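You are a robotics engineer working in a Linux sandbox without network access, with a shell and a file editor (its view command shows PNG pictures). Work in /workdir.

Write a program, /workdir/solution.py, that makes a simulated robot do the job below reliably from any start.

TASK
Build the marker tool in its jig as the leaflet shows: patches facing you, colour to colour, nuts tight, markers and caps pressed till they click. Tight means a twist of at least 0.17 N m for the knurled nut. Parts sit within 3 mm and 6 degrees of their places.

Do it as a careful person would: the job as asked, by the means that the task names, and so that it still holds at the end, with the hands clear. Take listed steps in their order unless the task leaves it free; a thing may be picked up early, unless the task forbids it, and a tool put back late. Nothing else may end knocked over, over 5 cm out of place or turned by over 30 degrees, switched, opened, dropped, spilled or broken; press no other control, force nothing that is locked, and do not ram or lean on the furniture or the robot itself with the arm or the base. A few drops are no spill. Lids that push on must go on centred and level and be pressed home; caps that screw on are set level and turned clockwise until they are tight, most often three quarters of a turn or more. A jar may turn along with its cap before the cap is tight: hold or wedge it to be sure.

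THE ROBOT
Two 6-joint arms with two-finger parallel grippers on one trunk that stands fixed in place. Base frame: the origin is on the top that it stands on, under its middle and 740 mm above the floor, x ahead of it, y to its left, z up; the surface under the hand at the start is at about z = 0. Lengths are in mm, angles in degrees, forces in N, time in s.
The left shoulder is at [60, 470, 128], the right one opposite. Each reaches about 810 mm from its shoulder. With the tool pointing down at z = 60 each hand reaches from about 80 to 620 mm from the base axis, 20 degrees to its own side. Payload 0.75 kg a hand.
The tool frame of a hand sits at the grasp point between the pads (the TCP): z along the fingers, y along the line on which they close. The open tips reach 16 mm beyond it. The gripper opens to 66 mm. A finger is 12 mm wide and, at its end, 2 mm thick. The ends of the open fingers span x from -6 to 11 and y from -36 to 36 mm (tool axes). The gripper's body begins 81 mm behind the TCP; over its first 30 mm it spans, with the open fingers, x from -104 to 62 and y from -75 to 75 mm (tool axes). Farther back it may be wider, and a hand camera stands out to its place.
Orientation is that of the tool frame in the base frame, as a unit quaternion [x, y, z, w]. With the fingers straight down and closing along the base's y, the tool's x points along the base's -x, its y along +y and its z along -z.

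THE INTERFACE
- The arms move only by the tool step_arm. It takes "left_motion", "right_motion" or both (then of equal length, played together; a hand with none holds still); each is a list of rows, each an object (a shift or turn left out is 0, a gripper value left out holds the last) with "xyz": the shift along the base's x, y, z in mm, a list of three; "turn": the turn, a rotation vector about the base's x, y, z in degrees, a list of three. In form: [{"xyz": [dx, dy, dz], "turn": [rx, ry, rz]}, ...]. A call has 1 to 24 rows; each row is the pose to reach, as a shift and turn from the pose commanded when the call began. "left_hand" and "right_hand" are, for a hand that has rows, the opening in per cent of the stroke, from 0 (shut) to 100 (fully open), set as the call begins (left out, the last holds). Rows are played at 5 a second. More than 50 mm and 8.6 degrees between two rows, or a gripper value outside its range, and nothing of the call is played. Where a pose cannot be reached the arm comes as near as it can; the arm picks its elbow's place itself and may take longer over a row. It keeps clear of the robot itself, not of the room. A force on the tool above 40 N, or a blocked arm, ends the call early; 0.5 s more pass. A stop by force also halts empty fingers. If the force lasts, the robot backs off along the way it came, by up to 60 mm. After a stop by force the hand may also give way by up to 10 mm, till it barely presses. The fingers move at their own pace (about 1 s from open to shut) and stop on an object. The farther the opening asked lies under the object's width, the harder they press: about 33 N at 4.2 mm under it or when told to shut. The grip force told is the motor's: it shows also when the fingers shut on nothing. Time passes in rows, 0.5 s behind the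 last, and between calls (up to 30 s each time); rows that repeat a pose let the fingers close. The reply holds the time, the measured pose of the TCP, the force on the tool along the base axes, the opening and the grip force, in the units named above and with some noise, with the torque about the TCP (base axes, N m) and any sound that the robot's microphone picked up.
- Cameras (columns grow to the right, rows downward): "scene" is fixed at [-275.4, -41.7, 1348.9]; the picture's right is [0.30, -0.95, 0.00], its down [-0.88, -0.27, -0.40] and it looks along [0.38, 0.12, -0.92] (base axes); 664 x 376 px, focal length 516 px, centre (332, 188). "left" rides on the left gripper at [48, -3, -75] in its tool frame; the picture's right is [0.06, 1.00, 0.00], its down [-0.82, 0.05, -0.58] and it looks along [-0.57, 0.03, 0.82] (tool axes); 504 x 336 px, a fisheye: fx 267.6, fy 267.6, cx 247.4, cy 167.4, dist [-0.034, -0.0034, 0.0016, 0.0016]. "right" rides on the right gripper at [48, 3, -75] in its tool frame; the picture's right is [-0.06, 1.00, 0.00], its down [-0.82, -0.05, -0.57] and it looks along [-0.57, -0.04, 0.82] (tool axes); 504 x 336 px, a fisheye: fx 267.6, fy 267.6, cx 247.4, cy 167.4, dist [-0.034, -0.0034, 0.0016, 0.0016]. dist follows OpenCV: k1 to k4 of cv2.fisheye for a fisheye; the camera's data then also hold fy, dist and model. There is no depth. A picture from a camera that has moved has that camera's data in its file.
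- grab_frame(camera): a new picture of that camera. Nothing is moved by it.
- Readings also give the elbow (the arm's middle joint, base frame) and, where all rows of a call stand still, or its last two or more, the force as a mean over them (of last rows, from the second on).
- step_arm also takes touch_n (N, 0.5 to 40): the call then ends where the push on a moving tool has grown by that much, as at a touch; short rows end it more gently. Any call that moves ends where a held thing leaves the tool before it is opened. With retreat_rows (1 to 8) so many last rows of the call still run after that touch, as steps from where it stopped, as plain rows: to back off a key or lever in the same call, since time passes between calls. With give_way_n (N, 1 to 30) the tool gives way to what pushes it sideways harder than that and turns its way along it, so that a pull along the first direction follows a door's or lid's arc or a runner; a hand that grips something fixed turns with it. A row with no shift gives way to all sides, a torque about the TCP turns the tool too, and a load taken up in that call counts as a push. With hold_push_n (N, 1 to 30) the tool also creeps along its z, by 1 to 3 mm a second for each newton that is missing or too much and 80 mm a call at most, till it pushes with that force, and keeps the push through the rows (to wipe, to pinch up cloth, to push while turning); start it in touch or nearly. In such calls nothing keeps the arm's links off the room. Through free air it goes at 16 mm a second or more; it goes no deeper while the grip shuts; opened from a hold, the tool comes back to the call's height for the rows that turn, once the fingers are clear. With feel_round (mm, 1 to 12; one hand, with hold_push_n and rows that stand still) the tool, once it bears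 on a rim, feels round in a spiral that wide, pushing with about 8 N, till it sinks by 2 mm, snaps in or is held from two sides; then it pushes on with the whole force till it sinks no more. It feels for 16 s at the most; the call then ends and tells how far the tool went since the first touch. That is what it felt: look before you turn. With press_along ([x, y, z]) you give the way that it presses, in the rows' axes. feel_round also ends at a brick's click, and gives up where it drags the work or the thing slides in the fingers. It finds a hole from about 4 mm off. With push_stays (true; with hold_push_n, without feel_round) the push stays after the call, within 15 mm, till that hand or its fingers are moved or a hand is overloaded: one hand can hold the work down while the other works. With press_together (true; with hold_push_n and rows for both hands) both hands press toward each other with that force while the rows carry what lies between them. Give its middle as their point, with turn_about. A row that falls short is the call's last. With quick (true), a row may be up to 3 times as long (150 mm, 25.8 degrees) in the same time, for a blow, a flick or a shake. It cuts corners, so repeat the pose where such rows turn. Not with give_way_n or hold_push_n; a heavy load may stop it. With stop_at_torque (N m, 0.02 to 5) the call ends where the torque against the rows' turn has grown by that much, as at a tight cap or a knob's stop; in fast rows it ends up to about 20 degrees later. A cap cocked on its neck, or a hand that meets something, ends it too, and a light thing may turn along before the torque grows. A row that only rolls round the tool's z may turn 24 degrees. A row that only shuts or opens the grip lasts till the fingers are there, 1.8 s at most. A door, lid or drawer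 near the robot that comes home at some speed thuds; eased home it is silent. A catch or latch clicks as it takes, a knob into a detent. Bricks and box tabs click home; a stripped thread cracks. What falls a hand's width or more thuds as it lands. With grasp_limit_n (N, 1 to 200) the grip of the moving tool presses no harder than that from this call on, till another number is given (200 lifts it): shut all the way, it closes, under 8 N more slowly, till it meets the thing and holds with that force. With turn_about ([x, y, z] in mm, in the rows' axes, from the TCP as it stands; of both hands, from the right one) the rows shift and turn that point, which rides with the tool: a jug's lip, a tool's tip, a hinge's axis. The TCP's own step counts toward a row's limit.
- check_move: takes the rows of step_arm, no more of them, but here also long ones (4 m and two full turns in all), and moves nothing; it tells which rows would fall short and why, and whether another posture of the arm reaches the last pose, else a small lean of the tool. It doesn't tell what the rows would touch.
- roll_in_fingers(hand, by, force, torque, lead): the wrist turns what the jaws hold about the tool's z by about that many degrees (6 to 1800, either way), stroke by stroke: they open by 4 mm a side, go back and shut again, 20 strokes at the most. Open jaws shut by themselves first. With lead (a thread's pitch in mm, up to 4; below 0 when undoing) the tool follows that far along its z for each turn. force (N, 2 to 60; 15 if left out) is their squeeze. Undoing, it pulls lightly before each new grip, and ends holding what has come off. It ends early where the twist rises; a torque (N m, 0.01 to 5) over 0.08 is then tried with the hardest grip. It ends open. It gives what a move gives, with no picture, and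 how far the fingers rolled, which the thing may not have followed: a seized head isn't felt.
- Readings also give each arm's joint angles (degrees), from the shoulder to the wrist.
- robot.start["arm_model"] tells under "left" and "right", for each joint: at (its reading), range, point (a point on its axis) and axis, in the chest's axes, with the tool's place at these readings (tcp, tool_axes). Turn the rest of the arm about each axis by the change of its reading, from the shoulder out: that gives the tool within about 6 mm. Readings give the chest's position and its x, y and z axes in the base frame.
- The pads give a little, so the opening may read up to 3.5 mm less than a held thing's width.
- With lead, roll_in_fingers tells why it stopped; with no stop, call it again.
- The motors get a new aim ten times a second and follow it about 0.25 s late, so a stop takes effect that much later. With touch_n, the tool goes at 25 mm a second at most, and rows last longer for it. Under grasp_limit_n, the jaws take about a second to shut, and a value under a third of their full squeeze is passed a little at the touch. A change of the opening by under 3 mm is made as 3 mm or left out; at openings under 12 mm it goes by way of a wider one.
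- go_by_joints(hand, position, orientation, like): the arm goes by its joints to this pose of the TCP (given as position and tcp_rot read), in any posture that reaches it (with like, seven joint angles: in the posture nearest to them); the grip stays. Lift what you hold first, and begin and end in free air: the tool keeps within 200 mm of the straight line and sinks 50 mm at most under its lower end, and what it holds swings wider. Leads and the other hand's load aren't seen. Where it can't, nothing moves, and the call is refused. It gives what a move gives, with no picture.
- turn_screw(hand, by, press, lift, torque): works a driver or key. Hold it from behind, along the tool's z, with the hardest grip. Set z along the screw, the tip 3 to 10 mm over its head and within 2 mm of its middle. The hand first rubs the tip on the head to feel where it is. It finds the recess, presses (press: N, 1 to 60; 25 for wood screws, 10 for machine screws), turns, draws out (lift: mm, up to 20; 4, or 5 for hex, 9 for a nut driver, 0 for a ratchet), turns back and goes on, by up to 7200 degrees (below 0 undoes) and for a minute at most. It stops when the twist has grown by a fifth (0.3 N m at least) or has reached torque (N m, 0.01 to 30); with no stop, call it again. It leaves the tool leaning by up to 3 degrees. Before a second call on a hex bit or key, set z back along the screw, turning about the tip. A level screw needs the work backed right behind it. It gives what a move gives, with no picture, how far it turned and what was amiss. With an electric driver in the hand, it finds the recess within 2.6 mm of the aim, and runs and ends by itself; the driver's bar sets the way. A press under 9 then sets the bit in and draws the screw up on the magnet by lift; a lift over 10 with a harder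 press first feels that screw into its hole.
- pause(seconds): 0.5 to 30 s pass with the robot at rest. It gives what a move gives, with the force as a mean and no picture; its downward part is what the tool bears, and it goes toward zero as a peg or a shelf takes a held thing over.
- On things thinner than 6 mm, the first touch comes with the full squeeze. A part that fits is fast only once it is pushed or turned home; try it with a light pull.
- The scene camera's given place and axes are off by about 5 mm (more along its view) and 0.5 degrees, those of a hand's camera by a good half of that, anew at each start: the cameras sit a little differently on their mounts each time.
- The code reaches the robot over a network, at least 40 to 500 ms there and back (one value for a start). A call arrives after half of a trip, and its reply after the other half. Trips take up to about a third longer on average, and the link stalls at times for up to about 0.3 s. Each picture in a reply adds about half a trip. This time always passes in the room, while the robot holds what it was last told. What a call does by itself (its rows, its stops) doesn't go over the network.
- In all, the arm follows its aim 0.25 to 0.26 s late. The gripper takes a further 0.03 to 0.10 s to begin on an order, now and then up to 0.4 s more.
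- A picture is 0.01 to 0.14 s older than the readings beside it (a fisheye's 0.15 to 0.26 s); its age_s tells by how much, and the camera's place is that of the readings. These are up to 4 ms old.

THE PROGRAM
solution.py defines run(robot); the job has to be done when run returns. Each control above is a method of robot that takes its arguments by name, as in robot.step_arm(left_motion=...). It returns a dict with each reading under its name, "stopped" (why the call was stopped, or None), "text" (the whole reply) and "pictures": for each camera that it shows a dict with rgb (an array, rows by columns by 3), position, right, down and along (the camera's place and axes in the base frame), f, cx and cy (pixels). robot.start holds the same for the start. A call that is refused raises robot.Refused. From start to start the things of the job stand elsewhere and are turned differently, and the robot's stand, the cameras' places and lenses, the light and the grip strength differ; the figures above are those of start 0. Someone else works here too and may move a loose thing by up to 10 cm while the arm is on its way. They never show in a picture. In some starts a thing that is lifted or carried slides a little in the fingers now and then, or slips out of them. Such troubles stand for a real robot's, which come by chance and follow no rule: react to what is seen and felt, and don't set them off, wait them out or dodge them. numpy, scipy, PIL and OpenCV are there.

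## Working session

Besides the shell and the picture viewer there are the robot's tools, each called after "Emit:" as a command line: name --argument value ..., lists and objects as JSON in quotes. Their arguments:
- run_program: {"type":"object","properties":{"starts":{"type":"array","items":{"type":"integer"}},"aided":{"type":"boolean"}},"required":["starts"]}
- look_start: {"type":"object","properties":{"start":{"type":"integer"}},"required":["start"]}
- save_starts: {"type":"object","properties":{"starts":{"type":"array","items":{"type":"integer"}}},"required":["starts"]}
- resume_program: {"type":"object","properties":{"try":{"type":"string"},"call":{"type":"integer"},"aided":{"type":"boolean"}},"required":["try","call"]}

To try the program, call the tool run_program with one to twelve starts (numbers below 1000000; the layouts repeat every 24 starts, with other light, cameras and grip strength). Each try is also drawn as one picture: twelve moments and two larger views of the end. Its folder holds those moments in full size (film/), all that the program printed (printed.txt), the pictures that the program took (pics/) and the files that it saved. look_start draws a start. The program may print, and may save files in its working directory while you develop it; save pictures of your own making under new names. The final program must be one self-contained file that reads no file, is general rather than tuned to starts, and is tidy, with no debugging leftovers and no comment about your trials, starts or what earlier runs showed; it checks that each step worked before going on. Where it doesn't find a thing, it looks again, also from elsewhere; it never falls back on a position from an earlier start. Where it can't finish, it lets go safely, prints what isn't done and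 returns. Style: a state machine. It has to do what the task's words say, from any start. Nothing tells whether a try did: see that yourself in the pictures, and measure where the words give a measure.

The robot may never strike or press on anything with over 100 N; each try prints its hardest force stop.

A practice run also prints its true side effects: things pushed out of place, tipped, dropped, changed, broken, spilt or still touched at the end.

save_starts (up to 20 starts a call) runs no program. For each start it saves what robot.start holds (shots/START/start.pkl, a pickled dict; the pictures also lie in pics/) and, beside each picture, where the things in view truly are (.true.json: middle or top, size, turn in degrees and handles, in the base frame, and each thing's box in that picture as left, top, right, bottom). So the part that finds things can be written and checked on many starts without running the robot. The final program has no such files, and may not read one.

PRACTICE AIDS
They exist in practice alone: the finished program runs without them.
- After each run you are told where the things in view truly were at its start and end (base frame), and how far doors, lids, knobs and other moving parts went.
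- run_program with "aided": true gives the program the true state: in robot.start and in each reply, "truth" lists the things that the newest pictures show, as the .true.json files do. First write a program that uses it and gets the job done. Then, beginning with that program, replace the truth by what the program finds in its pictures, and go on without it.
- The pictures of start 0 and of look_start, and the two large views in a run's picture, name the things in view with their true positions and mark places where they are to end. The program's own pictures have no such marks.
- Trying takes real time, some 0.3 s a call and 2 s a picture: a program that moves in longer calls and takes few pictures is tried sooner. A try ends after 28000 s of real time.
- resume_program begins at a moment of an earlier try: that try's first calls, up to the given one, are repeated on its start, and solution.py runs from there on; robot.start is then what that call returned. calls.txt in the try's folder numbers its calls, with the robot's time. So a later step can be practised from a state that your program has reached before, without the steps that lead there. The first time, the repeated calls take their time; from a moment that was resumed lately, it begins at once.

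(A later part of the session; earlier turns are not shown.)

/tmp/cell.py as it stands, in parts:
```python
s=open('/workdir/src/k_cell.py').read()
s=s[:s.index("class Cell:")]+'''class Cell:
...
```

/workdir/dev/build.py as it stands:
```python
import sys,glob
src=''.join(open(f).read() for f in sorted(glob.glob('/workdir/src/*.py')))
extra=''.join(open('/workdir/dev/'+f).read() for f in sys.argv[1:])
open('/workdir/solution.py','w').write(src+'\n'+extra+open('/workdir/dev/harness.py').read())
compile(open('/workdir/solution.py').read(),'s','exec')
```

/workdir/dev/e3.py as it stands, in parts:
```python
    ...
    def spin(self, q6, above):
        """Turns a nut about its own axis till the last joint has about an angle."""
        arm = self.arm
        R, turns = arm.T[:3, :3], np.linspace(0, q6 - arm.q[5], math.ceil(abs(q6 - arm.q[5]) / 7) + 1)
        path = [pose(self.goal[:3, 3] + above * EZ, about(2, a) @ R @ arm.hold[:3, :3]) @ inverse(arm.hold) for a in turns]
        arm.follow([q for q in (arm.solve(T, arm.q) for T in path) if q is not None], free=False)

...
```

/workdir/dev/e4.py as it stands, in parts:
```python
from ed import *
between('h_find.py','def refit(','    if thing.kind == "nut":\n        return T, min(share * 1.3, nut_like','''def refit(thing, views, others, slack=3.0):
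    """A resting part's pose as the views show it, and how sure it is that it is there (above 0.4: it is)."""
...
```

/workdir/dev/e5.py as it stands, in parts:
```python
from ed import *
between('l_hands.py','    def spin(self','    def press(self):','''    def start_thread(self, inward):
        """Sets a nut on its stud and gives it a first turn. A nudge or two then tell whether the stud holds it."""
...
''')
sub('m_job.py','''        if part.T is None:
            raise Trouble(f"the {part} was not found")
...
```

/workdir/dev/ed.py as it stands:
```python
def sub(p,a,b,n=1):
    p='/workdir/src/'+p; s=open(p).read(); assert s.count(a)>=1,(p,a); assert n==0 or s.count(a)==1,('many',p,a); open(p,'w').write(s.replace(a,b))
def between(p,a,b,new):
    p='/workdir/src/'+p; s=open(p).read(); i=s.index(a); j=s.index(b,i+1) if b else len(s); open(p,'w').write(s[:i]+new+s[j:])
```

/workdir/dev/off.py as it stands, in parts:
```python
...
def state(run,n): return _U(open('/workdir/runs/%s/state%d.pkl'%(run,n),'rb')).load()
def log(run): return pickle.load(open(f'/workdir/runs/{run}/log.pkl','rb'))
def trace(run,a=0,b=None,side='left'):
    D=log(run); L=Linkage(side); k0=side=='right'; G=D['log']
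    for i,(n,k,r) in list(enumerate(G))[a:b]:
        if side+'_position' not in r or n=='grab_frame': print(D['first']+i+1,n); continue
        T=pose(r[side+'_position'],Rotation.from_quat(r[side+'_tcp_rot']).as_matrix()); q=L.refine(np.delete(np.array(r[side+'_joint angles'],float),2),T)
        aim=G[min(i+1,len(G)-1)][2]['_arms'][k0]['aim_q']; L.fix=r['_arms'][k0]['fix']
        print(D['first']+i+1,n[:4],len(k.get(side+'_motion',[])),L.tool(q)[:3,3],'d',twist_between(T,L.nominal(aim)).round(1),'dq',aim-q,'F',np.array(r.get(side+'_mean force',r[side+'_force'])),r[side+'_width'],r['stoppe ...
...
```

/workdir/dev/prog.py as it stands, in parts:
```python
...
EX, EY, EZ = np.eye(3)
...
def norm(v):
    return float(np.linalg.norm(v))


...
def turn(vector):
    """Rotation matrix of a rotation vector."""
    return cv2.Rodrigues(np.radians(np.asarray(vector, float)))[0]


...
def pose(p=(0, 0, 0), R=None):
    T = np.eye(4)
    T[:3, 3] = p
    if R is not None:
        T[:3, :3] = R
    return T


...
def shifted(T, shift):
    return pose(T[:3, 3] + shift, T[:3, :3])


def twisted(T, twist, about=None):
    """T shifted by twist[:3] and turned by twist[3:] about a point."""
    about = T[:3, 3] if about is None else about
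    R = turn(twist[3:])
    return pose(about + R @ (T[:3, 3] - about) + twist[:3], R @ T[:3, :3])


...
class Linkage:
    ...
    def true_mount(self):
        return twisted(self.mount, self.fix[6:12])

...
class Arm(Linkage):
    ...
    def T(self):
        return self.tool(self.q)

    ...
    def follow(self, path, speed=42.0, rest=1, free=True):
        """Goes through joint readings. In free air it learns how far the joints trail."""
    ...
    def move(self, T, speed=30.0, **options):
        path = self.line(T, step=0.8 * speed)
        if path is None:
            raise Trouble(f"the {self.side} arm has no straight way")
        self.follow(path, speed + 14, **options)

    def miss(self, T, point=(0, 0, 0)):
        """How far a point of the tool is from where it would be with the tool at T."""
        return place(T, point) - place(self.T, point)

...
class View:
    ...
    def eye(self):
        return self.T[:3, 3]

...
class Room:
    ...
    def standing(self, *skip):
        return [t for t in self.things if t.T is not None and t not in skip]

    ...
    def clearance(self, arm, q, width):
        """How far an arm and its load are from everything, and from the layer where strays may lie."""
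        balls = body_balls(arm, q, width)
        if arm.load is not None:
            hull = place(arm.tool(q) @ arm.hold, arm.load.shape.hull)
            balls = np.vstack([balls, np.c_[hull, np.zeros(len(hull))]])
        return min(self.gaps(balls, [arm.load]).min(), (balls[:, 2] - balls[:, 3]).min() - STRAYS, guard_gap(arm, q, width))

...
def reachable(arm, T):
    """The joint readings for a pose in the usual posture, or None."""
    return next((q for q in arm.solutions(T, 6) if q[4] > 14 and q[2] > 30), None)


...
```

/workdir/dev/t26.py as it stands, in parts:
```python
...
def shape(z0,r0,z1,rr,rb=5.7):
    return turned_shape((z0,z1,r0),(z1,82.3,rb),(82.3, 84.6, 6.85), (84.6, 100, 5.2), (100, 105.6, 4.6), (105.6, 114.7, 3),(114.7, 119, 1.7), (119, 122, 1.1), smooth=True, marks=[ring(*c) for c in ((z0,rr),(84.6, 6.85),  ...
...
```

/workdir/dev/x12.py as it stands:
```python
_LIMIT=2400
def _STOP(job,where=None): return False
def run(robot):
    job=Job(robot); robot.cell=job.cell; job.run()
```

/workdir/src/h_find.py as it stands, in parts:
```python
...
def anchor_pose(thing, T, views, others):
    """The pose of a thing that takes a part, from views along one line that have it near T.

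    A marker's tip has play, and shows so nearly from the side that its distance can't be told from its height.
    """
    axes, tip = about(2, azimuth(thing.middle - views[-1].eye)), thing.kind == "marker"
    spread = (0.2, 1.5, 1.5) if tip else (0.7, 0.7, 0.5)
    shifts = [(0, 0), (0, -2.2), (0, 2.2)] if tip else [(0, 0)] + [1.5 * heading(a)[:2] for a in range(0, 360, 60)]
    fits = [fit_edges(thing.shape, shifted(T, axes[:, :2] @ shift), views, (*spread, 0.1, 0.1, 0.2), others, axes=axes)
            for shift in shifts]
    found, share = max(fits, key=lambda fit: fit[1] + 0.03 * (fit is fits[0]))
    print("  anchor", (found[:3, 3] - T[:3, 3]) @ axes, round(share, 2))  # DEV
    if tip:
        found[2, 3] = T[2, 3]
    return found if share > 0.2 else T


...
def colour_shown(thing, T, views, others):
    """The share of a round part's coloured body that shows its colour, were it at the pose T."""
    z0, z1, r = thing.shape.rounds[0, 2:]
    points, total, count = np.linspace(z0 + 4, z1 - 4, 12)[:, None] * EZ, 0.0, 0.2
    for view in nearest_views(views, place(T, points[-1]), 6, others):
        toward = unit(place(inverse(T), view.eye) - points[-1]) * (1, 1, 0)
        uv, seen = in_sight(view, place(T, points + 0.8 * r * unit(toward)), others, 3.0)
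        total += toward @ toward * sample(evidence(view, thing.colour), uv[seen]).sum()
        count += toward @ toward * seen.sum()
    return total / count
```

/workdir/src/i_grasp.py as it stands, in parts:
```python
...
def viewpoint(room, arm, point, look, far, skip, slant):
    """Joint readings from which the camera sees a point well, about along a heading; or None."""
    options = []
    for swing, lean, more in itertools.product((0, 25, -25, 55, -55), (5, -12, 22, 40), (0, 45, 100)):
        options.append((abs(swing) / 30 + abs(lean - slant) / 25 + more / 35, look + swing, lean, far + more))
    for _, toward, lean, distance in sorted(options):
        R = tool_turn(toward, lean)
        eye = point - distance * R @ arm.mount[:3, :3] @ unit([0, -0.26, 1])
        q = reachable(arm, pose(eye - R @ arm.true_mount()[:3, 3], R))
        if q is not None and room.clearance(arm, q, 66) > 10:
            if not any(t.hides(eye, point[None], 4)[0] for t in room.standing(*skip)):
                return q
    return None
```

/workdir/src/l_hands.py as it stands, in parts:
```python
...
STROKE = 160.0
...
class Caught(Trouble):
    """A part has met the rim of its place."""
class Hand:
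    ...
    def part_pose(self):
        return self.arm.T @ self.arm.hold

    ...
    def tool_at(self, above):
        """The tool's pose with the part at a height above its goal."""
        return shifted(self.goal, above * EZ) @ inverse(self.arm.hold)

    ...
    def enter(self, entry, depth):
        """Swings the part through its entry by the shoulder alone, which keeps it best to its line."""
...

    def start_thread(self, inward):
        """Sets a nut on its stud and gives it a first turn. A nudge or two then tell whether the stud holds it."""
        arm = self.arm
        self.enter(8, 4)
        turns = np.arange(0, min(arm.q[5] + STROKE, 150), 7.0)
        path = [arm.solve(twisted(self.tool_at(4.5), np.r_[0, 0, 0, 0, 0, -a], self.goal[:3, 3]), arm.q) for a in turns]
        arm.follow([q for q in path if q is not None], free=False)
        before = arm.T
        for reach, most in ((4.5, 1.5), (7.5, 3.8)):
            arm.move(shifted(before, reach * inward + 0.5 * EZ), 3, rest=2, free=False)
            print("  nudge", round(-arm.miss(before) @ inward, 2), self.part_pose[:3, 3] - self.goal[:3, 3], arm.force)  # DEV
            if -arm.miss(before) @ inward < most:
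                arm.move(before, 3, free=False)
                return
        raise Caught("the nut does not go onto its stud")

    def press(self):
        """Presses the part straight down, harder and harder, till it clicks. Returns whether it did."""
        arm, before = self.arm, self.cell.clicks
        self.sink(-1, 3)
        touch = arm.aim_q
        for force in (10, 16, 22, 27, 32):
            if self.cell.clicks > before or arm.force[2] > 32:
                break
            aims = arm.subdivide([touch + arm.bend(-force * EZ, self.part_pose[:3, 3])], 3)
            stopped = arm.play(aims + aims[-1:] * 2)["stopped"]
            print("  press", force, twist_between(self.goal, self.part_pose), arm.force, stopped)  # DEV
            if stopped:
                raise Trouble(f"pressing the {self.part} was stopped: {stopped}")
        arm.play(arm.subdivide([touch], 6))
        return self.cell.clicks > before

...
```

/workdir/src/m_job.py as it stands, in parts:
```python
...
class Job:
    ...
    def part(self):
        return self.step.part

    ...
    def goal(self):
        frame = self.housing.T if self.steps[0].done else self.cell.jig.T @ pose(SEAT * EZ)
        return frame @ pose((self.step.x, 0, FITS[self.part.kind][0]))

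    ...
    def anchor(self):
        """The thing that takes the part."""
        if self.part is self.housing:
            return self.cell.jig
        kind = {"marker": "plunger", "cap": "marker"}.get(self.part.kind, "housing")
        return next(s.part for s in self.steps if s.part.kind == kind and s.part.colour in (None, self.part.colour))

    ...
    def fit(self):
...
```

```bash
cd /workdir/dev; cat > e1.py <<'E'
from ed import *
between('l_hands.py','    def start_thread(','    def press(','''    def spin(self, above, first, last):
        """Turns the part clockwise about its own axis, from one angle to another, at a height above its goal."""
        turns = np.linspace(first, last, math.ceil(abs(last - first) / 7) + 1)
        path = [reachable(self.arm, twisted(self.tool_at(above), -a * np.eye(6)[5], self.goal[:3, 3])) for a in turns]
        self.arm.follow([q for q in path if q is not None], free=False)

    def start_thread(self, inward):
        """Sets a nut on its stud and gives it a first turn. A nudge or two then tell whether the stud holds it."""
        arm = self.arm
        self.enter(8, 4)
        forth, back = min(arm.q[5] + STROKE, 150), arm.q[5] - STROKE
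        self.spin(4.5, 0, forth)
        before, gone = arm.T, 0.0
        for reach in (4.5, 8.0):
            arm.move(shifted(before, reach * inward + 0.5 * EZ), 3, rest=2, free=False)
            print("  nudge", round(-arm.miss(before) @ inward, 2), self.part_pose[:3, 3] - self.goal[:3, 3], arm.force)  # DEV
            was, gone = gone, -arm.miss(before) @ inward
            if gone - was < 1.55:
                arm.move(shifted(before, max(was - 1.5, 0) * inward), 3, free=False)
                return
        self.spin(7.5, forth, back)  # so that a thread that has taken after all does not lift the housing
        raise Caught("the nut does not go onto its stud")

''')
sub('m_job.py','''        """The thing that takes the part."""
        if self.part is self.housing:
            return self.cell.jig''','''        """The thing that takes the part. Under the plate too little of the housing shows, so a nut goes by the jig."""
        if self.part.kind in ("housing", "nut"):
            return self.cell.jig''')
sub('h_find.py','''    found, share = max(fits, key=lambda fit: fit[1] + 0.03 * (fit is fits[0]))
''','''    found, share = max(fits, key=lambda fit: fit[1] - 0.015 * norm((fit[0][:3, 3] - T[:3, 3]) @ axes / spread) ** 2)
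''')
E
python3 e1.py; cd ..; python3 dev/build.py x12.py; sed -n 1,60p runs/058_start140/printed.txt | cut -c1-150 | grep -v "^  \(hold\|anchor\)"; awk '/^\[209/{f=1} /^\[341/{f=0} f' runs/058_start140/printed.txt | cut -c1-150
```

```text
1040 784 [33 20 44 51 51 41 27 57 67 45 41 61 45 51 32 12 17 17 28 44] [0.05 0.07 0.08 0.02 0.01 0.01]
1301 1062 [47 24 61 63 64 53 32 74 88 59 57 90 64 72 33 14 22 34 45 66] [0.08 0.07 0.14 0.02 0.03 0.02]
['teal marker', 'purple marker', 'orange marker']
[45 t=85] housing
housing left  cost 3.5 lean 0 54 54
  pick housing [ 0.28  0.08  0.43 -0.35  0.24  0.03] 1
  pick housing [-0.07 -0.2  -0.11 -0.04 -0.05  0.01] 0.99
  grip 33.4 [-0.25 -0.34  1.23  0.27  0.23 -0.07]
  aligned [ 0.32 -0.28  0.4 ] [-0.04  0.41  0.09]
  enter 3 [-0.38  1.28  4.7   0.96  0.88  0.28] [-4.6  9.8  0.6]
  sink -3 [ 1.08 -0.35  4.68 -0.36 -0.23  0.49] [ 2.9 -2.2 11.5]
  check [-0.57 -0.08 -0.33 -0.1   0.16  0.02] 0.71
[77 t=174] housing
  inspect spring [129. 184.  15.] False 2 0.7
spring left  cost 5.0 lean 0 40.4 40.4
  pick spring [-0.6 -0.6  0.   0.   0.   0. ] 0.72
  pick spring [-0.4  0.   0.   0.   0.   0. ] 0.74
  grip 19.6 [ 0.52 -0.33 -0.43  0.12 -0.   -0.15]
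  aligned [-0.22  0.02 -0.38] [0.73 0.34 0.05]
  enter 8.5 [-0.62 -0.22  9.05  1.37  0.91  0.09] [-2.5  1.8  1.9]
  sink 3.5 [ 0.09 -0.55  4.11 -0.28 -0.23 -0.14] [ 4.7 -9.3  1.4]
  sink 0 [-0.02 -0.37 -0.37 -0.03 -0.16 -0.27] [ 0.3 -1.4  4.9]
  glints True
[110 t=241] spring
  inspect spring [233. 553.  15.] False 2 0.65
spring left  cost 7.1 lean 12 40.4 40.4
  pick spring [ 0.  -0.4  0.   0.   0.   0. ] 0.57
  pick spring [0.6 0.  0.  0.  0.  0. ] 0.65
  grip 18.9 [-0.53  0.36 -0.61 -0.38  0.08  0.06]
  aligned [ 0.15 -0.14  0.31] [ 0.22  0.6  -0.1 ]
  enter 8.5 [-0.49  0.86  9.06  1.31  1.16  0.1 ] [-1.4  2.9  0.1]
  sink 3.5 [0.55 1.38 4.33 0.12 0.19 0.32] [  5. -11.   1.]
  sink 0 [ 0.55  1.26  0.69 -0.02 -0.1  -0.16] [ 1.7 -2.   4.9]
  glints True
[146 t=311] spring
  inspect spring [270. 375.  23.] False 0 0.25
trouble: there is no spring where one was thought to be
[146 t=311] spring
  found spring [194.  275.   20.2]
[209 t=474] spring
  inspect spring [173. 539.  15.] False 2 0.59
spring left aside cost 18.3 lean 40 32.4 40.4
  pick spring [-1.4  1.6  0.   0.   0.   0. ] 0.64
  pick spring [0. 0. 0. 0. 0. 0.] 0.69
  grip 19.6 [ 0.32  0.05 -0.6  -0.18 -0.04  0.28]
  hold [-1.45  0.13 -1.22  0.    0.    0.  ] 1.04 19.6
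  hold [-1.57  0.23 -1.32  0.    0.    0.  ] 0.59 19.6
  sink -0.3 [ 0.3  -0.07 -0.12  0.2   0.03 -0.11] [ 2.8 -0.4  4.6]
[233 t=555] spring
  inspect spring [360.1  120.09  15.  ] False 2 0.73
spring left  cost 4.6 lean 0 40.4 40.4
  pick spring [ 0.6 -0.4  0.   0.   0.   0. ] 0.69
  pick spring [0.  0.4 0.  0.  0.  0. ] 0.74
  grip 19.1 [-0.27  0.33 -0.49 -0.14 -0.06  0.18]
  hold [ 0.51  0.53 -0.    0.    0.    0.  ] 0.75 19.1
  hold [-0.05  0.46 -0.    0.    0.    0.  ] 0.58 19.1
  anchor [-1.09  0.76  0.01] 0.69
  anchor goal [ 0.78  0.52 -0.05] 4.62
  hold [-0.   0.4 -0.   0.   0.   0. ] 0.71 19.1
  anchor [-1.14  0.41  0.15] 0.71
  anchor goal [0.78 0.67 0.01] 4.93
  aligned [-0.11 -0.32  0.37] [ 1.01  0.24 -0.23]
  enter 8.5 [ 0.31 -1.82 15.27  0.83  0.12 -0.38] [-3.4  8.8  8.4]
trouble: the spring does not go in
  hold [-0.01  0.29 -0.    0.    0.    0.  ] 0.66 18.9
  sink -0.3 [ 0.41 -0.46 -0.49 -0.11  0.04 -0.1 ] [ 1.9 -3.5  8.8]
[269 t=624] spring
  inspect spring [360.08 119.76  15.  ] False 2 0.7
spring left  cost 4.6 lean 0 40.4 40.4
  pick spring [-0.4  0.   0.   0.   0.   0. ] 0.69
  pick spring [0.  0.4 0.  0.  0.  0. ] 0.73
  grip 18.9 [ 0.05  0.27 -0.39 -0.08 -0.21 -0.08]
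  hold [-0.48  0.39 -0.    0.    0.    0.  ] 0.66 18.9
  hold [ 0.09  0.58 -0.    0.    0.    0.  ] 0.55 18.9
  anchor [-1.05  0.69  0.07] 0.69
  anchor goal [ 0.84  0.57 -0.03] 4.97
  hold [ 0.09  0.48 -0.    0.    0.    0.  ] 0.55 18.9
  anchor [-1.3   0.48  0.16] 0.7
  anchor goal [0.81 0.65 0.05] 4.97
  aligned [ 0.06 -0.18  0.27] [0.1  0.66 0.2 ]
  enter 8.5 [-0.02 -0.26 15.69  0.17  0.64  0.22] [-2.7  5.3 11. ]
trouble: the spring does not go in
  hold [-0.59  0.33 -0.    0.    0.    0.  ] 0.6 18.9
  sink -0.3 [ 0.66 -0.25  0.18 -0.22 -0.28  0.01] [-8.7  9.5  0.2]
[308 t=693] spring
  inspect spring [360.43 119.56  15.  ] False 2 0.68
spring left  cost 4.6 lean 0 40.4 40.4
  pick spring [ 0.  -0.6  0.   0.   0.   0. ] 0.69
  pick spring [0. 0. 0. 0. 0. 0.] 0.73
  grip 18.9 [-0.6  -0.16 -0.42  0.06  0.1  -0.07]
  hold [0.2  0.33 0.   0.   0.   0.  ] 0.68 18.9
  hold [ 0.41  0.44 -0.    0.    0.    0.  ] 0.57 18.9
  anchor [-0.96  0.69  0.04] 0.68
  anchor goal [ 0.78  1.64 -0.22] 5.02
  hold [ 0.53  0.5  -0.    0.    0.    0.  ] 0.63 18.9
  anchor [-1.17  0.57  0.1 ] 0.68
  anchor goal [0.68 1.64 0.05] 5.02
  aligned [-0.34  0.15  0.14] [ 0.36  0.23 -0.11]
  enter 8.5 [-0.95  0.28  8.13  1.3   0.8  -0.08] [-3.2  5.2 -0.4]
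  sink 3.5 [-0.51 -0.21  4.96  0.12  0.01 -0.01] [  4.9 -10.9   1.3]
  sink 0 [-0.19 -0.41  1.27 -0.27 -0.1   0.03] [ 1.2 -2.5  4.3]
  glints True
```

```bash
cd /workdir/dev; cat > t30.py <<'E'
from off import *
D=log('058_start143'); G=D['log']
for i,(n,k,r) in enumerate(G):
    if 'out of reach' in r.get('text',''): print(i+1,r['text'][:700]); trace('058_start143',i-2,i+2,'left')
D=log('058_start140'); G=D['log']
for i,(n,k,r) in enumerate(G):
    if r.get('stopped') and 'blocked' in r['stopped']: print(i+1,r['text'][:300],r['left_joint angles'],r['left_elbow'])
print(state('058_start140',45).cell.room.wall)
E
python3 t30.py
```

```text
569 time_s: 1010.8
left_position: [105.7, 460.0, 187.4]
left_tcp_rot: [0.5, 0.864, -0.054, 0.028]
left_force: [4.8, -0.4, 4.3]
left_ft_torque: [0.11, -0.21, 0.04]
left_width: 65.9
left_grip_force: 0.0
left_joint angles: [-16.6, -63.7, 0.0, 140.0, 6.8, 106.0, -75.2]
left_elbow: [-171.9, 401.2, 313.9]
left hand out of reach, approached as far as the arm can: row 6 (row 6: the arm would meet the robot's body; short by 4.0 mm and 1.0 degrees)
right_position: [294.7, -466.8, 259.1]
right_tcp_rot: [0.013, 1.0, 0.008, -0.009]
right_force: [5.2, 1.4, 1.5]
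right_ft_torque: [-0.04, -0.16, -0.05]
right_width: 65.8
right_grip_force: 0.1
right_joint angles: [0.0, -22.5, 0.0, 106.6, 0.9, 97.0, 1.6]
right_elbo
567 step 18 [299.52 460.8  146.56] d [ 1.  -1.4 -0.9 -0.   0.1 -0.3] dq [ 0.32  0.3  -0.06  0.05 -0.18  0.03] F [0.73 0.94 4.4 ] 65.9 
568 grab_frame
569 step 8 [113.42 467.92 186.97] d [ 0. -0.  0.  0.  0.  0.] dq [0. 0. 0. 0. 0. 0.] F [ 4.8 -0.4  4.3] 65.9 
570 step 21 [139.37 470.97 188.33] d [ 4.2  0.6  2.2 -0.1 -0.2  0.2] dq [-1.04  0.86 -0.65 -0.01 -0.46 -0.81] F [-6.42  2.56 -5.47] 65.9 
635 time_s: 1286.0
left_position: [204.9, 235.9, 128.8]
left_tcp_rot: [0.953, -0.254, 0.166, 0.023]
left_force: [-1.3, 2.6, -1.0]
left_ft_torque: [-0.22, 0.08, -0.13]
left_width: 21.2
left_grip_force: 32.9
left_joint angles: [68.0, -21.3, 0.0, 133.2, -16.4, 55.3, -134.1]
left_elbow: [39.9, 520.0, 428.9] [68.0, -21.3, 0.0, 133.2, -16.4, 55.3, -134.1] [39.9, 520.0, 428.9]
639 time_s: 1293.0
left_position: [203.8, 226.5, 150.7]
left_tcp_rot: [0.953, -0.253, 0.166, 0.024]
left_force: [0.5, -4.1, 0.7]
left_ft_torque: [-0.01, 0.03, 0.01]
left_width: 21.2
left_grip_force: 32.8
left_joint angles: [69.1, -21.3, 0.0, 128.8, -16.0, 59.7, -134.1]
left_elbow: [40.9, 520.0, 429.0]
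r [69.1, -21.3, 0.0, 128.8, -16.0, 59.7, -134.1] [40.9, 520.0, 429.0]
642 time_s: 1297.5
left_position: [200.4, 228.4, 170.4]
left_tcp_rot: [0.957, -0.251, 0.147, 0.01]
left_force: [-0.4, 0.6, -2.1]
left_ft_torque: [-0.09, 0.05, 0.02]
left_width: 21.2
left_grip_force: 32.6
left_joint angles: [69.1, -21.3, 0.0, 124.3, -14.2, 66.7, -135.9]
left_elbow: [40.9, 520.0, 429.0]
r [69.1, -21.3, 0.0, 124.3, -14.2, 66.7, -135.9] [40.9, 520.0, 429.0]
662 time_s: 1332.3
left_position: [208.2, 232.1, 132.6]
left_tcp_rot: [0.95, -0.261, 0.17, 0.03]
left_force: [2.0, -4.2, -2.4]
left_ft_torque: [-0.42, -0.03, -0.05]
left_width: 21.2
left_grip_force: 33.2
left_joint angles: [67.4, -21.3, 0.0, 132.6, -16.2, 54.8, -135.6]
left_elbow: [38.9, 519.0, 428.9]
r [67.4, -21.3, 0.0, 132.6, -16.2, 54.8, -135.6] [38.9, 519.0, 428.9]
666 time_s: 1339.7
left_position: [207.0, 227.6, 167.8]
left_tcp_rot: [0.952, -0.255, 0.168, 0.008]
left_force: [1.2, -2.7, 2.9]
left_mean force: [2.22, -8.92, -12.3]
left_ft_torque: [0.3, 0.07, 0.05]
left_width: 21.2
left_grip_force: 33.1
left_joint angles: [69.3, -21.3, 0.0, 125.4, -16.8, 64.6, -135.0 [69.3, -21.3, 0.0, 125.4, -16.8, 64.6, -135.0] [41.1, 519.9, 429.1]
677 time_s: 1361.9
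left_position: [208.6, 236.0, 130.9]
left_tcp_rot: [0.951, -0.255, 0.172, 0.02]
left_force: [2.2, 0.1, -3.1]
left_ft_torque: [-0.32, -0.03, -0.19]
left_width: 21.2
left_grip_force: 32.5
left_joint angles: [67.8, -21.3, 0.0, 132.9, -17.4, 55.5, -134.0]
left_elbow: [40.0, 519.9, 429.1]
 [67.8, -21.3, 0.0, 132.9, -17.4, 55.5, -134.0] [40.0, 519.9, 429.1]
681 time_s: 1369.4
left_position: [209.0, 230.8, 164.6]
left_tcp_rot: [0.952, -0.257, 0.165, 0.005]
left_force: [1.1, -3.3, 3.2]
left_ft_torque: [0.31, 0.04, 0.01]
left_width: 21.2
left_grip_force: 33.4
left_joint angles: [68.5, -21.3, 0.0, 125.9, -16.5, 64.3, -135.9]
left_elbow: [40.1, 520.1, 429.0]
ri [68.5, -21.3, 0.0, 125.9, -16.5, 64.3, -135.9] [40.1, 520.1, 429.0]
701 time_s: 1404.4
left_position: [209.2, 231.0, 130.8]
left_tcp_rot: [0.94, -0.296, 0.167, 0.035]
left_force: [1.7, 2.1, -1.6]
left_ft_torque: [-0.41, -0.06, -0.01]
left_width: 21.2
left_grip_force: 33.6
left_joint angles: [66.2, -21.3, 0.0, 132.9, -14.5, 53.4, -141.7]
left_elbow: [37.9, 518.9, 428.9]
 [66.2, -21.3, 0.0, 132.9, -14.5, 53.4, -141.7] [37.9, 518.9, 428.9]
705 time_s: 1411.4
left_position: [211.1, 222.9, 163.7]
left_tcp_rot: [0.936, -0.308, 0.171, 0.02]
left_force: [1.7, -2.1, 7.9]
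left_ft_torque: [0.25, 0.15, 0.05]
left_width: 21.2
left_grip_force: 33.2
left_joint angles: [67.7, -21.3, 0.0, 126.3, -15.2, 61.1, -143.0]
left_elbow: [39.8, 519.9, 428.9]
rig [67.7, -21.3, 0.0, 126.3, -15.2, 61.1, -143.0] [39.8, 519.9, 428.9]
716 time_s: 1433.9
left_position: [209.4, 231.0, 132.1]
left_tcp_rot: [0.945, -0.278, 0.17, 0.033]
left_force: [1.7, 1.2, -3.1]
left_ft_torque: [-0.42, -0.09, 0.02]
left_width: 21.2
left_grip_force: 33.5
left_joint angles: [66.8, -21.3, 0.0, 132.7, -15.6, 53.9, -138.4]
left_elbow: [38.9, 519.1, 429.1]
r [66.8, -21.3, 0.0, 132.7, -15.6, 53.9, -138.4] [38.9, 519.1, 429.1]
720 time_s: 1440.9
left_position: [211.5, 224.8, 164.4]
left_tcp_rot: [0.943, -0.285, 0.171, 0.017]
left_force: [0.9, -2.1, 8.6]
left_ft_torque: [0.26, 0.14, 0.08]
left_width: 21.2
left_grip_force: 32.4
left_joint angles: [68.0, -21.3, 0.0, 126.1, -15.9, 61.9, -139.8]
left_elbow: [39.8, 520.0, 429.1]
ri [68.0, -21.3, 0.0, 126.1, -15.9, 61.9, -139.8] [39.8, 520.0, 429.1]
743 time_s: 1480.0
left_position: [209.2, 230.2, 131.7]
left_tcp_rot: [0.94, -0.295, 0.166, 0.037]
left_force: [1.8, 0.9, -2.0]
left_ft_torque: [-0.36, -0.04, -0.02]
left_width: 21.2
left_grip_force: 33.2
left_joint angles: [66.3, -21.3, 0.0, 132.7, -14.5, 53.5, -141.5]
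left_elbow: [38.0, 518.9, 428.9]
 [66.3, -21.3, 0.0, 132.7, -14.5, 53.5, -141.5] [38.0, 518.9, 428.9]
747 time_s: 1487.1
left_position: [211.5, 218.7, 169.0]
left_tcp_rot: [0.939, -0.296, 0.175, 0.03]
left_force: [1.9, -3.1, 9.2]
left_mean force: [4.04, -8.15, -11.5]
left_ft_torque: [0.34, 0.26, 0.04]
left_width: 21.2
left_grip_force: 32.8
left_joint angles: [67.9, -21.3, 0.0, 125.4, -15.1, 61.0, -141.5 [67.9, -21.3, 0.0, 125.4, -15.1, 61.0, -141.5] [40.0, 520.1, 429.1]
760 time_s: 1511.7
left_position: [206.2, 232.4, 141.9]
left_tcp_rot: [0.968, -0.159, 0.194, 0.023]
left_force: [-0.8, 3.6, -5.3]
left_ft_torque: [-0.28, 0.08, -0.16]
left_width: 21.2
left_grip_force: 32.6
left_joint angles: [71.4, -21.3, 0.0, 131.3, -21.7, 58.6, -117.7]
left_elbow: [43.0, 521.1, 429.1] [71.4, -21.3, 0.0, 131.3, -21.7, 58.6, -117.7] [43.0, 521.1, 429.1]
776 time_s: 1541.6
left_position: [206.8, 234.7, 143.8]
left_tcp_rot: [0.971, -0.134, 0.196, 0.019]
left_force: [-0.4, 2.6, -5.7]
left_ft_torque: [-0.32, 0.06, -0.14]
left_width: 21.2
left_grip_force: 32.7
left_joint angles: [71.7, -21.3, 0.0, 131.0, -22.4, 59.9, -114.4]
left_elbow: [43.0, 521.0, 429.0] [71.7, -21.3, 0.0, 131.0, -22.4, 59.9, -114.4] [43.0, 521.0, 429.0]
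791 time_s: 1570.3
left_position: [206.7, 236.1, 143.7]
left_tcp_rot: [0.974, -0.11, 0.199, 0.019]
left_force: [-1.1, 3.2, -5.4]
left_ft_torque: [-0.32, -0.03, -0.13]
left_width: 21.2
left_grip_force: 33.2
left_joint angles: [72.2, -21.3, 0.0, 131.1, -23.1, 60.3, -110.9]
left_elbow: [43.9, 520.9, 429.1] [72.2, -21.3, 0.0, 131.1, -23.1, 60.3, -110.9] [43.9, 520.9, 429.1]
602.2533999259002
```

```bash
cd /workdir/dev; cat > e1.py <<'E'
from ed import *
sub('i_grasp.py','''        q = reachable(arm, pose(eye - R @ arm.true_mount()[:3, 3], R))
        if q is not None and room.clearance(arm, q, 66) > 10:
''','''        at = eye - R @ arm.true_mount()[:3, 3]
        q = reachable(arm, pose(at, R))
        if q is not None and norm(at - arm.shoulder) > 140 and room.clearance(arm, q, 66) > 10:
''')
E
python3 e1.py; cd ..; python3 dev/build.py x12.py
```

```text
(no output)
```

Emit:
run_program --starts '[164,167]'

```text
start 164: the program ran to its end; ended at 1425 s after 751 calls; force stops 0; side effects: none; picture: runs/059_start164/film.png
truly, at the start (base frame, mm): tool housing middle [330.0, 143.0, 49.0], turned -2.0 degrees; retaining plate middle [278.0, 410.0, 21.0], turned -92.0 degrees; coil spring middle [175.0, 538.0, 15.0], turned 35.0 degrees; orange plunger middle [63.0, 311.0, 25.0], turned 77.0 degrees; coil spring middle [235.0, 550.0, 15.0], turned 13.0 degrees; purple plunger middle [406.0, 472.0, 25.0], turned -58.0 degrees; coil spring middle [129.0, 183.0, 15.0], turned -171.0 degrees; teal plunger middle [372.0, 355.0, 25.0], turned -150.0 degrees; orange marker middle [341.0, -78.0, 69.0], turned 90.0 degrees; orange marker cap middle [77.0, -12.0, 8.0], turned -79.0 degrees; purple marker middle [340.0, -130.0, 69.0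], turned 90.0 degrees; purple marker cap middle [401.0, 242.0, 8.0], turned -90.0 degrees; teal marker middle [341.0, -26.0, 69.0], turned 90.0 degrees; teal marker cap middle [135.0, 8.0, 8.0], turned 20.0 degrees; knurled nut middle [212.0, -45.0, 8.0], turned 133.0 degrees; knurled nut middle [402.0, -121.0, 8.0], turned 143.0 degrees
truly, at the end (base frame, mm): tool housing middle [220.0, 165.0, 59.0], turned -90.0 degrees; retaining plate middle [220.0, 165.0, 95.0], turned -90.0 degrees; orange plunger middle [220.0, 195.0, 81.0], turned -134.0 degrees; purple plunger middle [220.0, 165.0, 81.0], turned -147.0 degrees; teal plunger middle [220.0, 135.0, 81.0], turned 149.0 degrees; orange marker middle [335.0, -71.0, 69.0], turned 97.0 degrees; orange marker cap middle [77.0, -12.0, 8.0], turned -79.0 degrees; purple marker middle [330.0, -124.0, 69.0], turned 102.0 degrees; purple marker cap middle [401.0, 242.0, 8.0], turned -90.0 degrees; teal marker middle [338.0, -24.0, 69.0], turned 101.0 degrees; teal marker cap middle [135.0, 8.0, 8.0], turned 20.0 degrees; knurled nut middle [220.0, 231.0, 108.0], turned -179.0 degrees; knurled nut middle [220.0, 99.0, 108.0], turned -135.0 degrees; contour slice middle [275.0, -360.0, 31.0], turned -91.0 degrees; contour slice middle [385.0, -360.0, 43.0], turned -89.0 degrees; peg board middle [247.0, 411.0, 10.0], turned -92.0 degrees
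 0.58 22.8
  hold [-3.12  0.61 -0.51  0.19 -7.32  0.06] 0.55 22.8
  sink -0.3 [ 0.28 -0.45 -1.35 -0.32  0.01  0.07] [ -3.3 -13.7   2.2]
[450 t=763] nut
nut left  cost 4.1 lean 0 43.2 43.2
  pick nut [ 1.85 -3.29  0.21 -0.06 -0.14  0.02] 0.72
  pick nut [ 0.14  0.04  0.37  0.06 -0.19  0.03] 0.7
  grip 21.4 [ 0.64  0.2   0.12 -0.11  0.46  0.22]
  hold [ 0.19 -0.   -1.22  0.47 -0.33 -0.01] 0.68 21.4
  hold [-0.01  0.01 -0.95  0.51 -0.56 -0.01] 0.66 21.4
  anchor [-0.08 -0.03  0.2 ] 0.92
  anchor goal [ 0.48 -0.15  1.35] 4.38
  hold [ 0.01 -0.01 -0.98  0.52 -0.56 -0.01] 0.67 21.4
  anchor [ 0.19 -0.01  0.24] 0.92
  anchor goal [ 0.47 -0.4   1.29] 4.74
  aligned [ 0.16  0.03 -0.81] [0.34 0.11 0.22]
  enter 4 [ 0.08 -0.05  4.75  0.59  0.28  0.24] [-1.5  3.   2.5]
  nudge 1.08 [-1.75  1.93  5.91] [  5.38 -19.77   2.32]
  nut [   1.17   -0.34    6.88    0.11   -1.77 -141.01] 0.65 [-3.74  4.22 17.94]
  roll -160 [ 0.6 -0.8 -0.1] [-0.26 -0.13  0.  ] 
  nut [ 0.47 -0.74  5.78 -1.09 -0.61  0.  ] 0.59 [-1.12  1.57 21.08]
  roll -160 [-1.2 -0.4 -0.4] [0.02 0.   0.05] 
  nut [ 0.57 -0.86  5.24 -0.44 -0.88  0.  ] 0.59 [-1.42  1.32 21.7 ]
  roll -160 [ 1.7 -4.4  0.5] [ 0.11 -0.07  0.05] 
  nut [ 0.83 -0.76  3.95 -0.9  -0.13  0.01] 0.58 [-1.17  0.95 22.66]
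  roll -159 [ 1.5 -2.  -0.1] [-0.28  0.03  0.04] 
  nut [ 0.44 -0.78  3.23 -0.63 -0.55  0.  ] 0.63 [-1.49  1.49 23.44]
  roll -159 [ 1.1 -3.6  0.4] [-0.05  0.15  0.05] 
  nut [ 0.82 -0.75  1.81 -1.13 -0.14  0.  ] 0.59 [-1.38  1.5  24.02]
  roll -160 [-0.6 -0.7  0. ] [-0.11  0.09  0.05] 
  nut [ 0.83 -0.69  1.53 -0.88 -0.18  0.  ] 0.58 [-1.49  1.29 21.45]
  roll -14 [-0.8  3.6  8. ] [-0.12 -0.03 -0.23] stopped in row 11 (left hand): the torque grew by the amount asked; th
  nut [ 0.52  0.18  0.28  0.8  -0.12  0.  ] 0.57 [-1.45  3.2  22.57]
  tighten [-0.03  0.04  0.14  0.34  0.27  0.34] 0.32
  check [-0.05  0.3   2.39 -0.04  0.02  0.  ] 0.6
[532 t=902] nut
teal marker left  cost 4.5 lean 15 31.4 31.4
  pick teal marker [ 0.95 -0.77  0.6   0.17  0.17 -0.05] 0.0
trouble: the teal marker is not where it was
[537 t=910] teal marker
trouble: the teal marker was not found
[587 t=1019] teal marker
trouble: the teal marker was not found
[628 t=1118] teal marker
trouble: the teal marker was not found
[666 t=1211] teal marker
trouble: the teal marker was not found
[708 t=1316] teal marker
trouble: the teal marker was not found
not done: teal marker, purple marker, orange marker, teal cap, purple cap, orange cap
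real 755 s cpu 170 s

start 167: the program ran to its end; ended at 1645 s after 702 calls; force stops 0; side effects: none; picture: runs/059_start167/film.png
truly, at the start (base frame, mm): tool housing middle [315.0, 189.0, 49.0], turned 98.0 degrees; retaining plate middle [348.0, 437.0, 21.0], turned -78.0 degrees; coil spring middle [300.0, 450.0, 23.0], turned 116.0 degrees; orange plunger middle [419.0, 299.0, 25.0], turned -145.0 degrees; coil spring middle [53.0, 257.0, 15.0], turned -93.0 degrees; purple plunger middle [53.0, 313.0, 25.0], turned 80.0 degrees; coil spring middle [427.0, 102.0, 15.0], turned 131.0 degrees; teal plunger middle [374.0, 69.0, 25.0], turned -21.0 degrees; orange marker middle [377.0, -75.0, 69.0], turned 100.0 degrees; orange marker cap middle [170.0, 18.0, 8.0], turned -68.0 degrees; purple marker middle [385.0, -126.0, 69.0], turned 100.0 degrees; purple marker cap middle [307.0, 48.0, 8.0], turned -60.0 degrees; teal marker middle [368.0, -23.0, 69.0], turned 100.0 degrees; teal marker cap middle [398.0, 232.0, 8.0], turned 21.0 degrees; knurled nut middle [54.0, -174.0, 8.0], turned -16.0 degrees; knurled nut middle [67.0, 199.0, 8.0], turned 40.0 degrees
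truly, at the end (base frame, mm): tool housing middle [220.0, 165.0, 59.0], turned -90.0 degrees; retaining plate middle [220.0, 166.0, 95.0], turned -90.0 degrees; orange marker middle [377.0, -75.0, 69.0], turned 100.0 degrees; orange marker cap middle [170.0, 18.0, 8.0], turned -68.0 degrees; purple marker middle [385.0, -126.0, 69.0], turned 100.0 degrees; purple marker cap middle [307.0, 48.0, 8.0], turned -60.0 degrees; teal marker middle [368.0, -23.0, 69.0], turned 100.0 degrees; teal marker cap middle [398.0, 232.0, 8.0], turned 21.0 degrees; knurled nut middle [220.0, 231.0, 108.0], turned -134.0 degrees; knurled nut middle [220.0, 99.0, 108.0], turned -1.0 degrees; contour slice middle [275.0, -360.0, 31.0], turned -91.0 degrees; contour slice middle [385.0, -360.0, 43.0], turned -89.0 degrees; peg board middle [318.0, 431.0, 10.0], turned -78.0 degrees; clamp bar middle [318.0, -591.0, 8.0], turned -91.0 degrees; spacer block middle [420.0, -495.0, 8.0], turned -2.0 degrees; contour slice middle [275.0, -308.0, 33.0], turned -93.0 degrees
1  0.28  0.34  0.4 ] 0.34
  check [-0.89  0.21  3.42  0.02  0.04  0.  ] 0.62
  check [ 0.07  0.01  0.18  0.05 -0.12  0.  ] 0.61
[398 t=829] nut
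nut left  cost 4.0 lean 0 43.2 43.2
  pick nut [ 1.29 -0.96  0.04 -0.1   0.28  0.  ] 0.77
  pick nut [ 0.07 -0.2   0.03  0.08  0.15 -0.02] 0.81
  grip 22.8 [-0.31 -0.24 -0.34 -0.11 -0.22 -0.29]
  hold [ 0.01  0.65 -0.33  0.29  0.36  0.  ] 0.64 22.8
  hold [ 0.07  0.51 -0.2   1.    0.56  0.02] 0.7 21.4
  anchor [ 0.04 -0.1   0.14] 0.92
  anchor goal [ 0.72 -0.71  0.94] 3.93
  hold [-0.06  0.56 -0.04  0.79  0.37  0.01] 0.67 21.4
  anchor [-0.   -0.03  0.2 ] 0.93
  anchor goal [ 0.72 -0.9   0.78] 4.01
  aligned [-0.36  0.15  0.76] [ 0.58 -0.14  0.12]
  enter 4 [-0.96 -0.42  5.74  0.6   0.08  0.1 ] [-2.1  3.6  3.3]
  nudge 1.13 [-2.31 -0.12  6.84] [  5.7  -16.14  -0.67]
  nut [  -0.55   -0.97    6.94    0.54   -1.51 -133.28] 0.65 [-1.53  2.19 20.03]
  roll -160 [ 1.1 -3.1 -0.8] [0.23 0.05 0.02] 
  nut [-0.56 -1.2   6.37 -0.24 -0.78 -0.  ] 0.64 [ 0.05  0.42 22.74]
  roll -160 [-2.2  1.4 -0.2] [-0.03  0.1   0.06] 
  nut [-0.45 -1.32  5.72 -0.14 -0.89 -0.  ] 0.63 [ 0.37  0.96 22.2 ]
  roll -160 [ 0.8 -1.2  0.4] [ 0.01 -0.02  0.06] 
  nut [-0.37 -1.43  4.42 -0.43 -0.96 -0.  ] 0.66 [-0.51  1.29 22.67]
  roll -159 [-0.2 -4.   0.8] [0.29 0.24 0.01] 
  nut [-0.37 -1.33  3.51 -0.23 -0.78 -0.  ] 0.63 [ 0.34  0.52 22.76]
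  roll -159 [-0.3 -1.2 -0.5] [0.14 0.01 0.04] 
  nut [ 0.04 -1.44  3.42 -0.17 -1.23 -0.  ] 0.62 [-0.88  1.2  23.26]
  roll -160 [-1.4  1.8  0.6] [0.01 0.2  0.04] 
  nut [-0.37 -1.38  1.87 -0.03 -0.91  0.  ] 0.63 [-0.9   0.82 23.68]
  roll -14 [ 0.6 -1.2  3. ] [ 0.21 -0.01 -0.09] stopped in row 11 (left hand): the torque grew by the amount asked; th
  nut [-0.3   0.03  0.79  0.99 -0.85  0.  ] 0.57 [-0.56  0.77 23.32]
  tighten [ 0.13  0.11  0.03 -0.11  0.13  0.27  0.36  0.38] 0.34
  check [-0.96 -0.01  1.86  0.11 -0.08  0.  ] 0.6
[484 t=1010] nut
teal marker left  cost 4.5 lean 15 31.4 31.4
  pick teal marker [ 1.56 -0.82  0.96  0.24 -0.12  0.04] 0.0
trouble: the teal marker is not where it was
[489 t=1021] teal marker
trouble: the teal marker was not found
[539 t=1154] teal marker
trouble: the teal marker was not found
[579 t=1272] teal marker
trouble: the teal marker was not found
[617 t=1384] teal marker
trouble: the teal marker was not found
[659 t=1511] teal marker
trouble: the teal marker was not found
not done: teal marker, purple marker, orange marker, teal cap, purple cap, orange cap
real 751 s cpu 120 s
```

```bash
cd /workdir/dev; cat > e1.py <<'E'
from ed import *
sub('h_find.py','''    z0, z1, r = thing.shape.rounds[0, 2:]
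''','''    z0, z1, r = max(thing.shape.rounds[:, 2:], key=lambda step: step[1] - step[0])
''')
E
python3 e1.py; grep -n "rounds\[" ../src/*.py; cat > t31.py <<'E'
from off import *
import io,contextlib
for run in ('059_start164','059_start167'):
    job=state(run,45); c=job.cell; ms=[s.part for s in job.steps if s.part.kind=='marker']
    for m in ms: print(m,[round(colour_shown(m,T,c.views,c.room.standing(*ms)),2) for T in c.holes])
E
python3 t31.py; cd ..;  awk '/^\[/{print} /^nut (right|left) aside/{f=12} f>0{print; f--}' runs/059_start164/printed.txt | cut -c1-150 | head -60; grep -E "^(trouble|  found)" runs/059_start16*/printed.txt | cut -c1-120
```

```text
../src/h_find.py:240:    return pose(point + EZ * shape.rounds[:, 4].max() - R @ shape.middle, R)
../src/h_find.py:443:        end = on_top * thing.shape.rounds[:, 3].max() * EZ
../src/h_find.py:461:    z0, z1, r = max(thing.shape.rounds[:, 2:], key=lambda step: step[1] - step[0])
../src/i_grasp.py:33:            deep = min(deep, (thing.shape.rounds[0, 4] - 1.4 - 5.5 * math.sin(slant)) / max(math.cos(slant), 0.1))
teal marker [np.float64(0.8), np.float64(0.0), np.float64(0.0)]
purple marker [np.float64(0.0), np.float64(0.0), np.float64(0.87)]
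orange marker [np.float64(0.0), np.float64(0.93), np.float64(0.0)]
teal marker [np.float64(0.96), np.float64(0.0), np.float64(0.0)]
purple marker [np.float64(0.0), np.float64(0.0), np.float64(0.81)]
orange marker [np.float64(0.0), np.float64(0.98), np.float64(0.0)]
['teal marker', 'purple marker', 'orange marker']
[45 t=68] housing
[76 t=145] housing
[116 t=209] spring
[146 t=260] spring
[161 t=299] spring
[183 t=360] spring
[220 t=414] spring
[244 t=448] teal plunger
[269 t=483] purple plunger
[316 t=551] orange plunger
[341 t=582] plate
[431 t=728] nut
nut right aside cost 4.8 lean 10 43.2 43.2
  pick nut [ 0.64 -0.05 -0.05 -0.1  -0.2  -0.  ] 0.77
  pick nut [ 0.43 -0.31 -0.08 -0.34 -0.47 -0.02] 0.74
  grip 22.8 [-0.44  0.19 -0.18 -0.4   0.13  0.48]
  hold [-0.73  0.49 -1.33  0.41 -0.44  0.07] 0.58 22.8
  hold [-3.12  0.61 -0.51  0.19 -7.32  0.06] 0.55 22.8
  sink -0.3 [ 0.28 -0.45 -1.35 -0.32  0.01  0.07] [ -3.3 -13.7   2.2]
[450 t=763] nut
[450 t=763] nut
nut left  cost 4.1 lean 0 43.2 43.2
  pick nut [ 1.85 -3.29  0.21 -0.06 -0.14  0.02] 0.72
  pick nut [ 0.14  0.04  0.37  0.06 -0.19  0.03] 0.7
  grip 21.4 [ 0.64  0.2   0.12 -0.11  0.46  0.22]
[532 t=902] nut
[537 t=910] teal marker
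[587 t=1019] teal marker
[628 t=1118] teal marker
[666 t=1211] teal marker
[708 t=1316] teal marker
runs/059_start164/printed.txt:trouble: the left arm was stopped: out of reach
runs/059_start164/printed.txt:trouble: the orange plunger does not go in
runs/059_start164/printed.txt:trouble: the orange plunger does not go in
runs/059_start164/printed.txt:trouble: the teal marker is not where it was
runs/059_start164/printed.txt:trouble: the teal marker was not found
runs/059_start164/printed.txt:trouble: the teal marker was not found
runs/059_start164/printed.txt:trouble: the teal marker was not found
runs/059_start164/printed.txt:trouble: the teal marker was not found
runs/059_start164/printed.txt:trouble: the teal marker was not found
runs/059_start167/printed.txt:trouble: the teal marker is not where it was
runs/059_start167/printed.txt:trouble: the teal marker was not found
runs/059_start167/printed.txt:trouble: the teal marker was not found
runs/059_start167/printed.txt:trouble: the teal marker was not found
runs/059_start167/printed.txt:trouble: the teal marker was not found
runs/059_start167/printed.txt:trouble: the teal marker was not found
```

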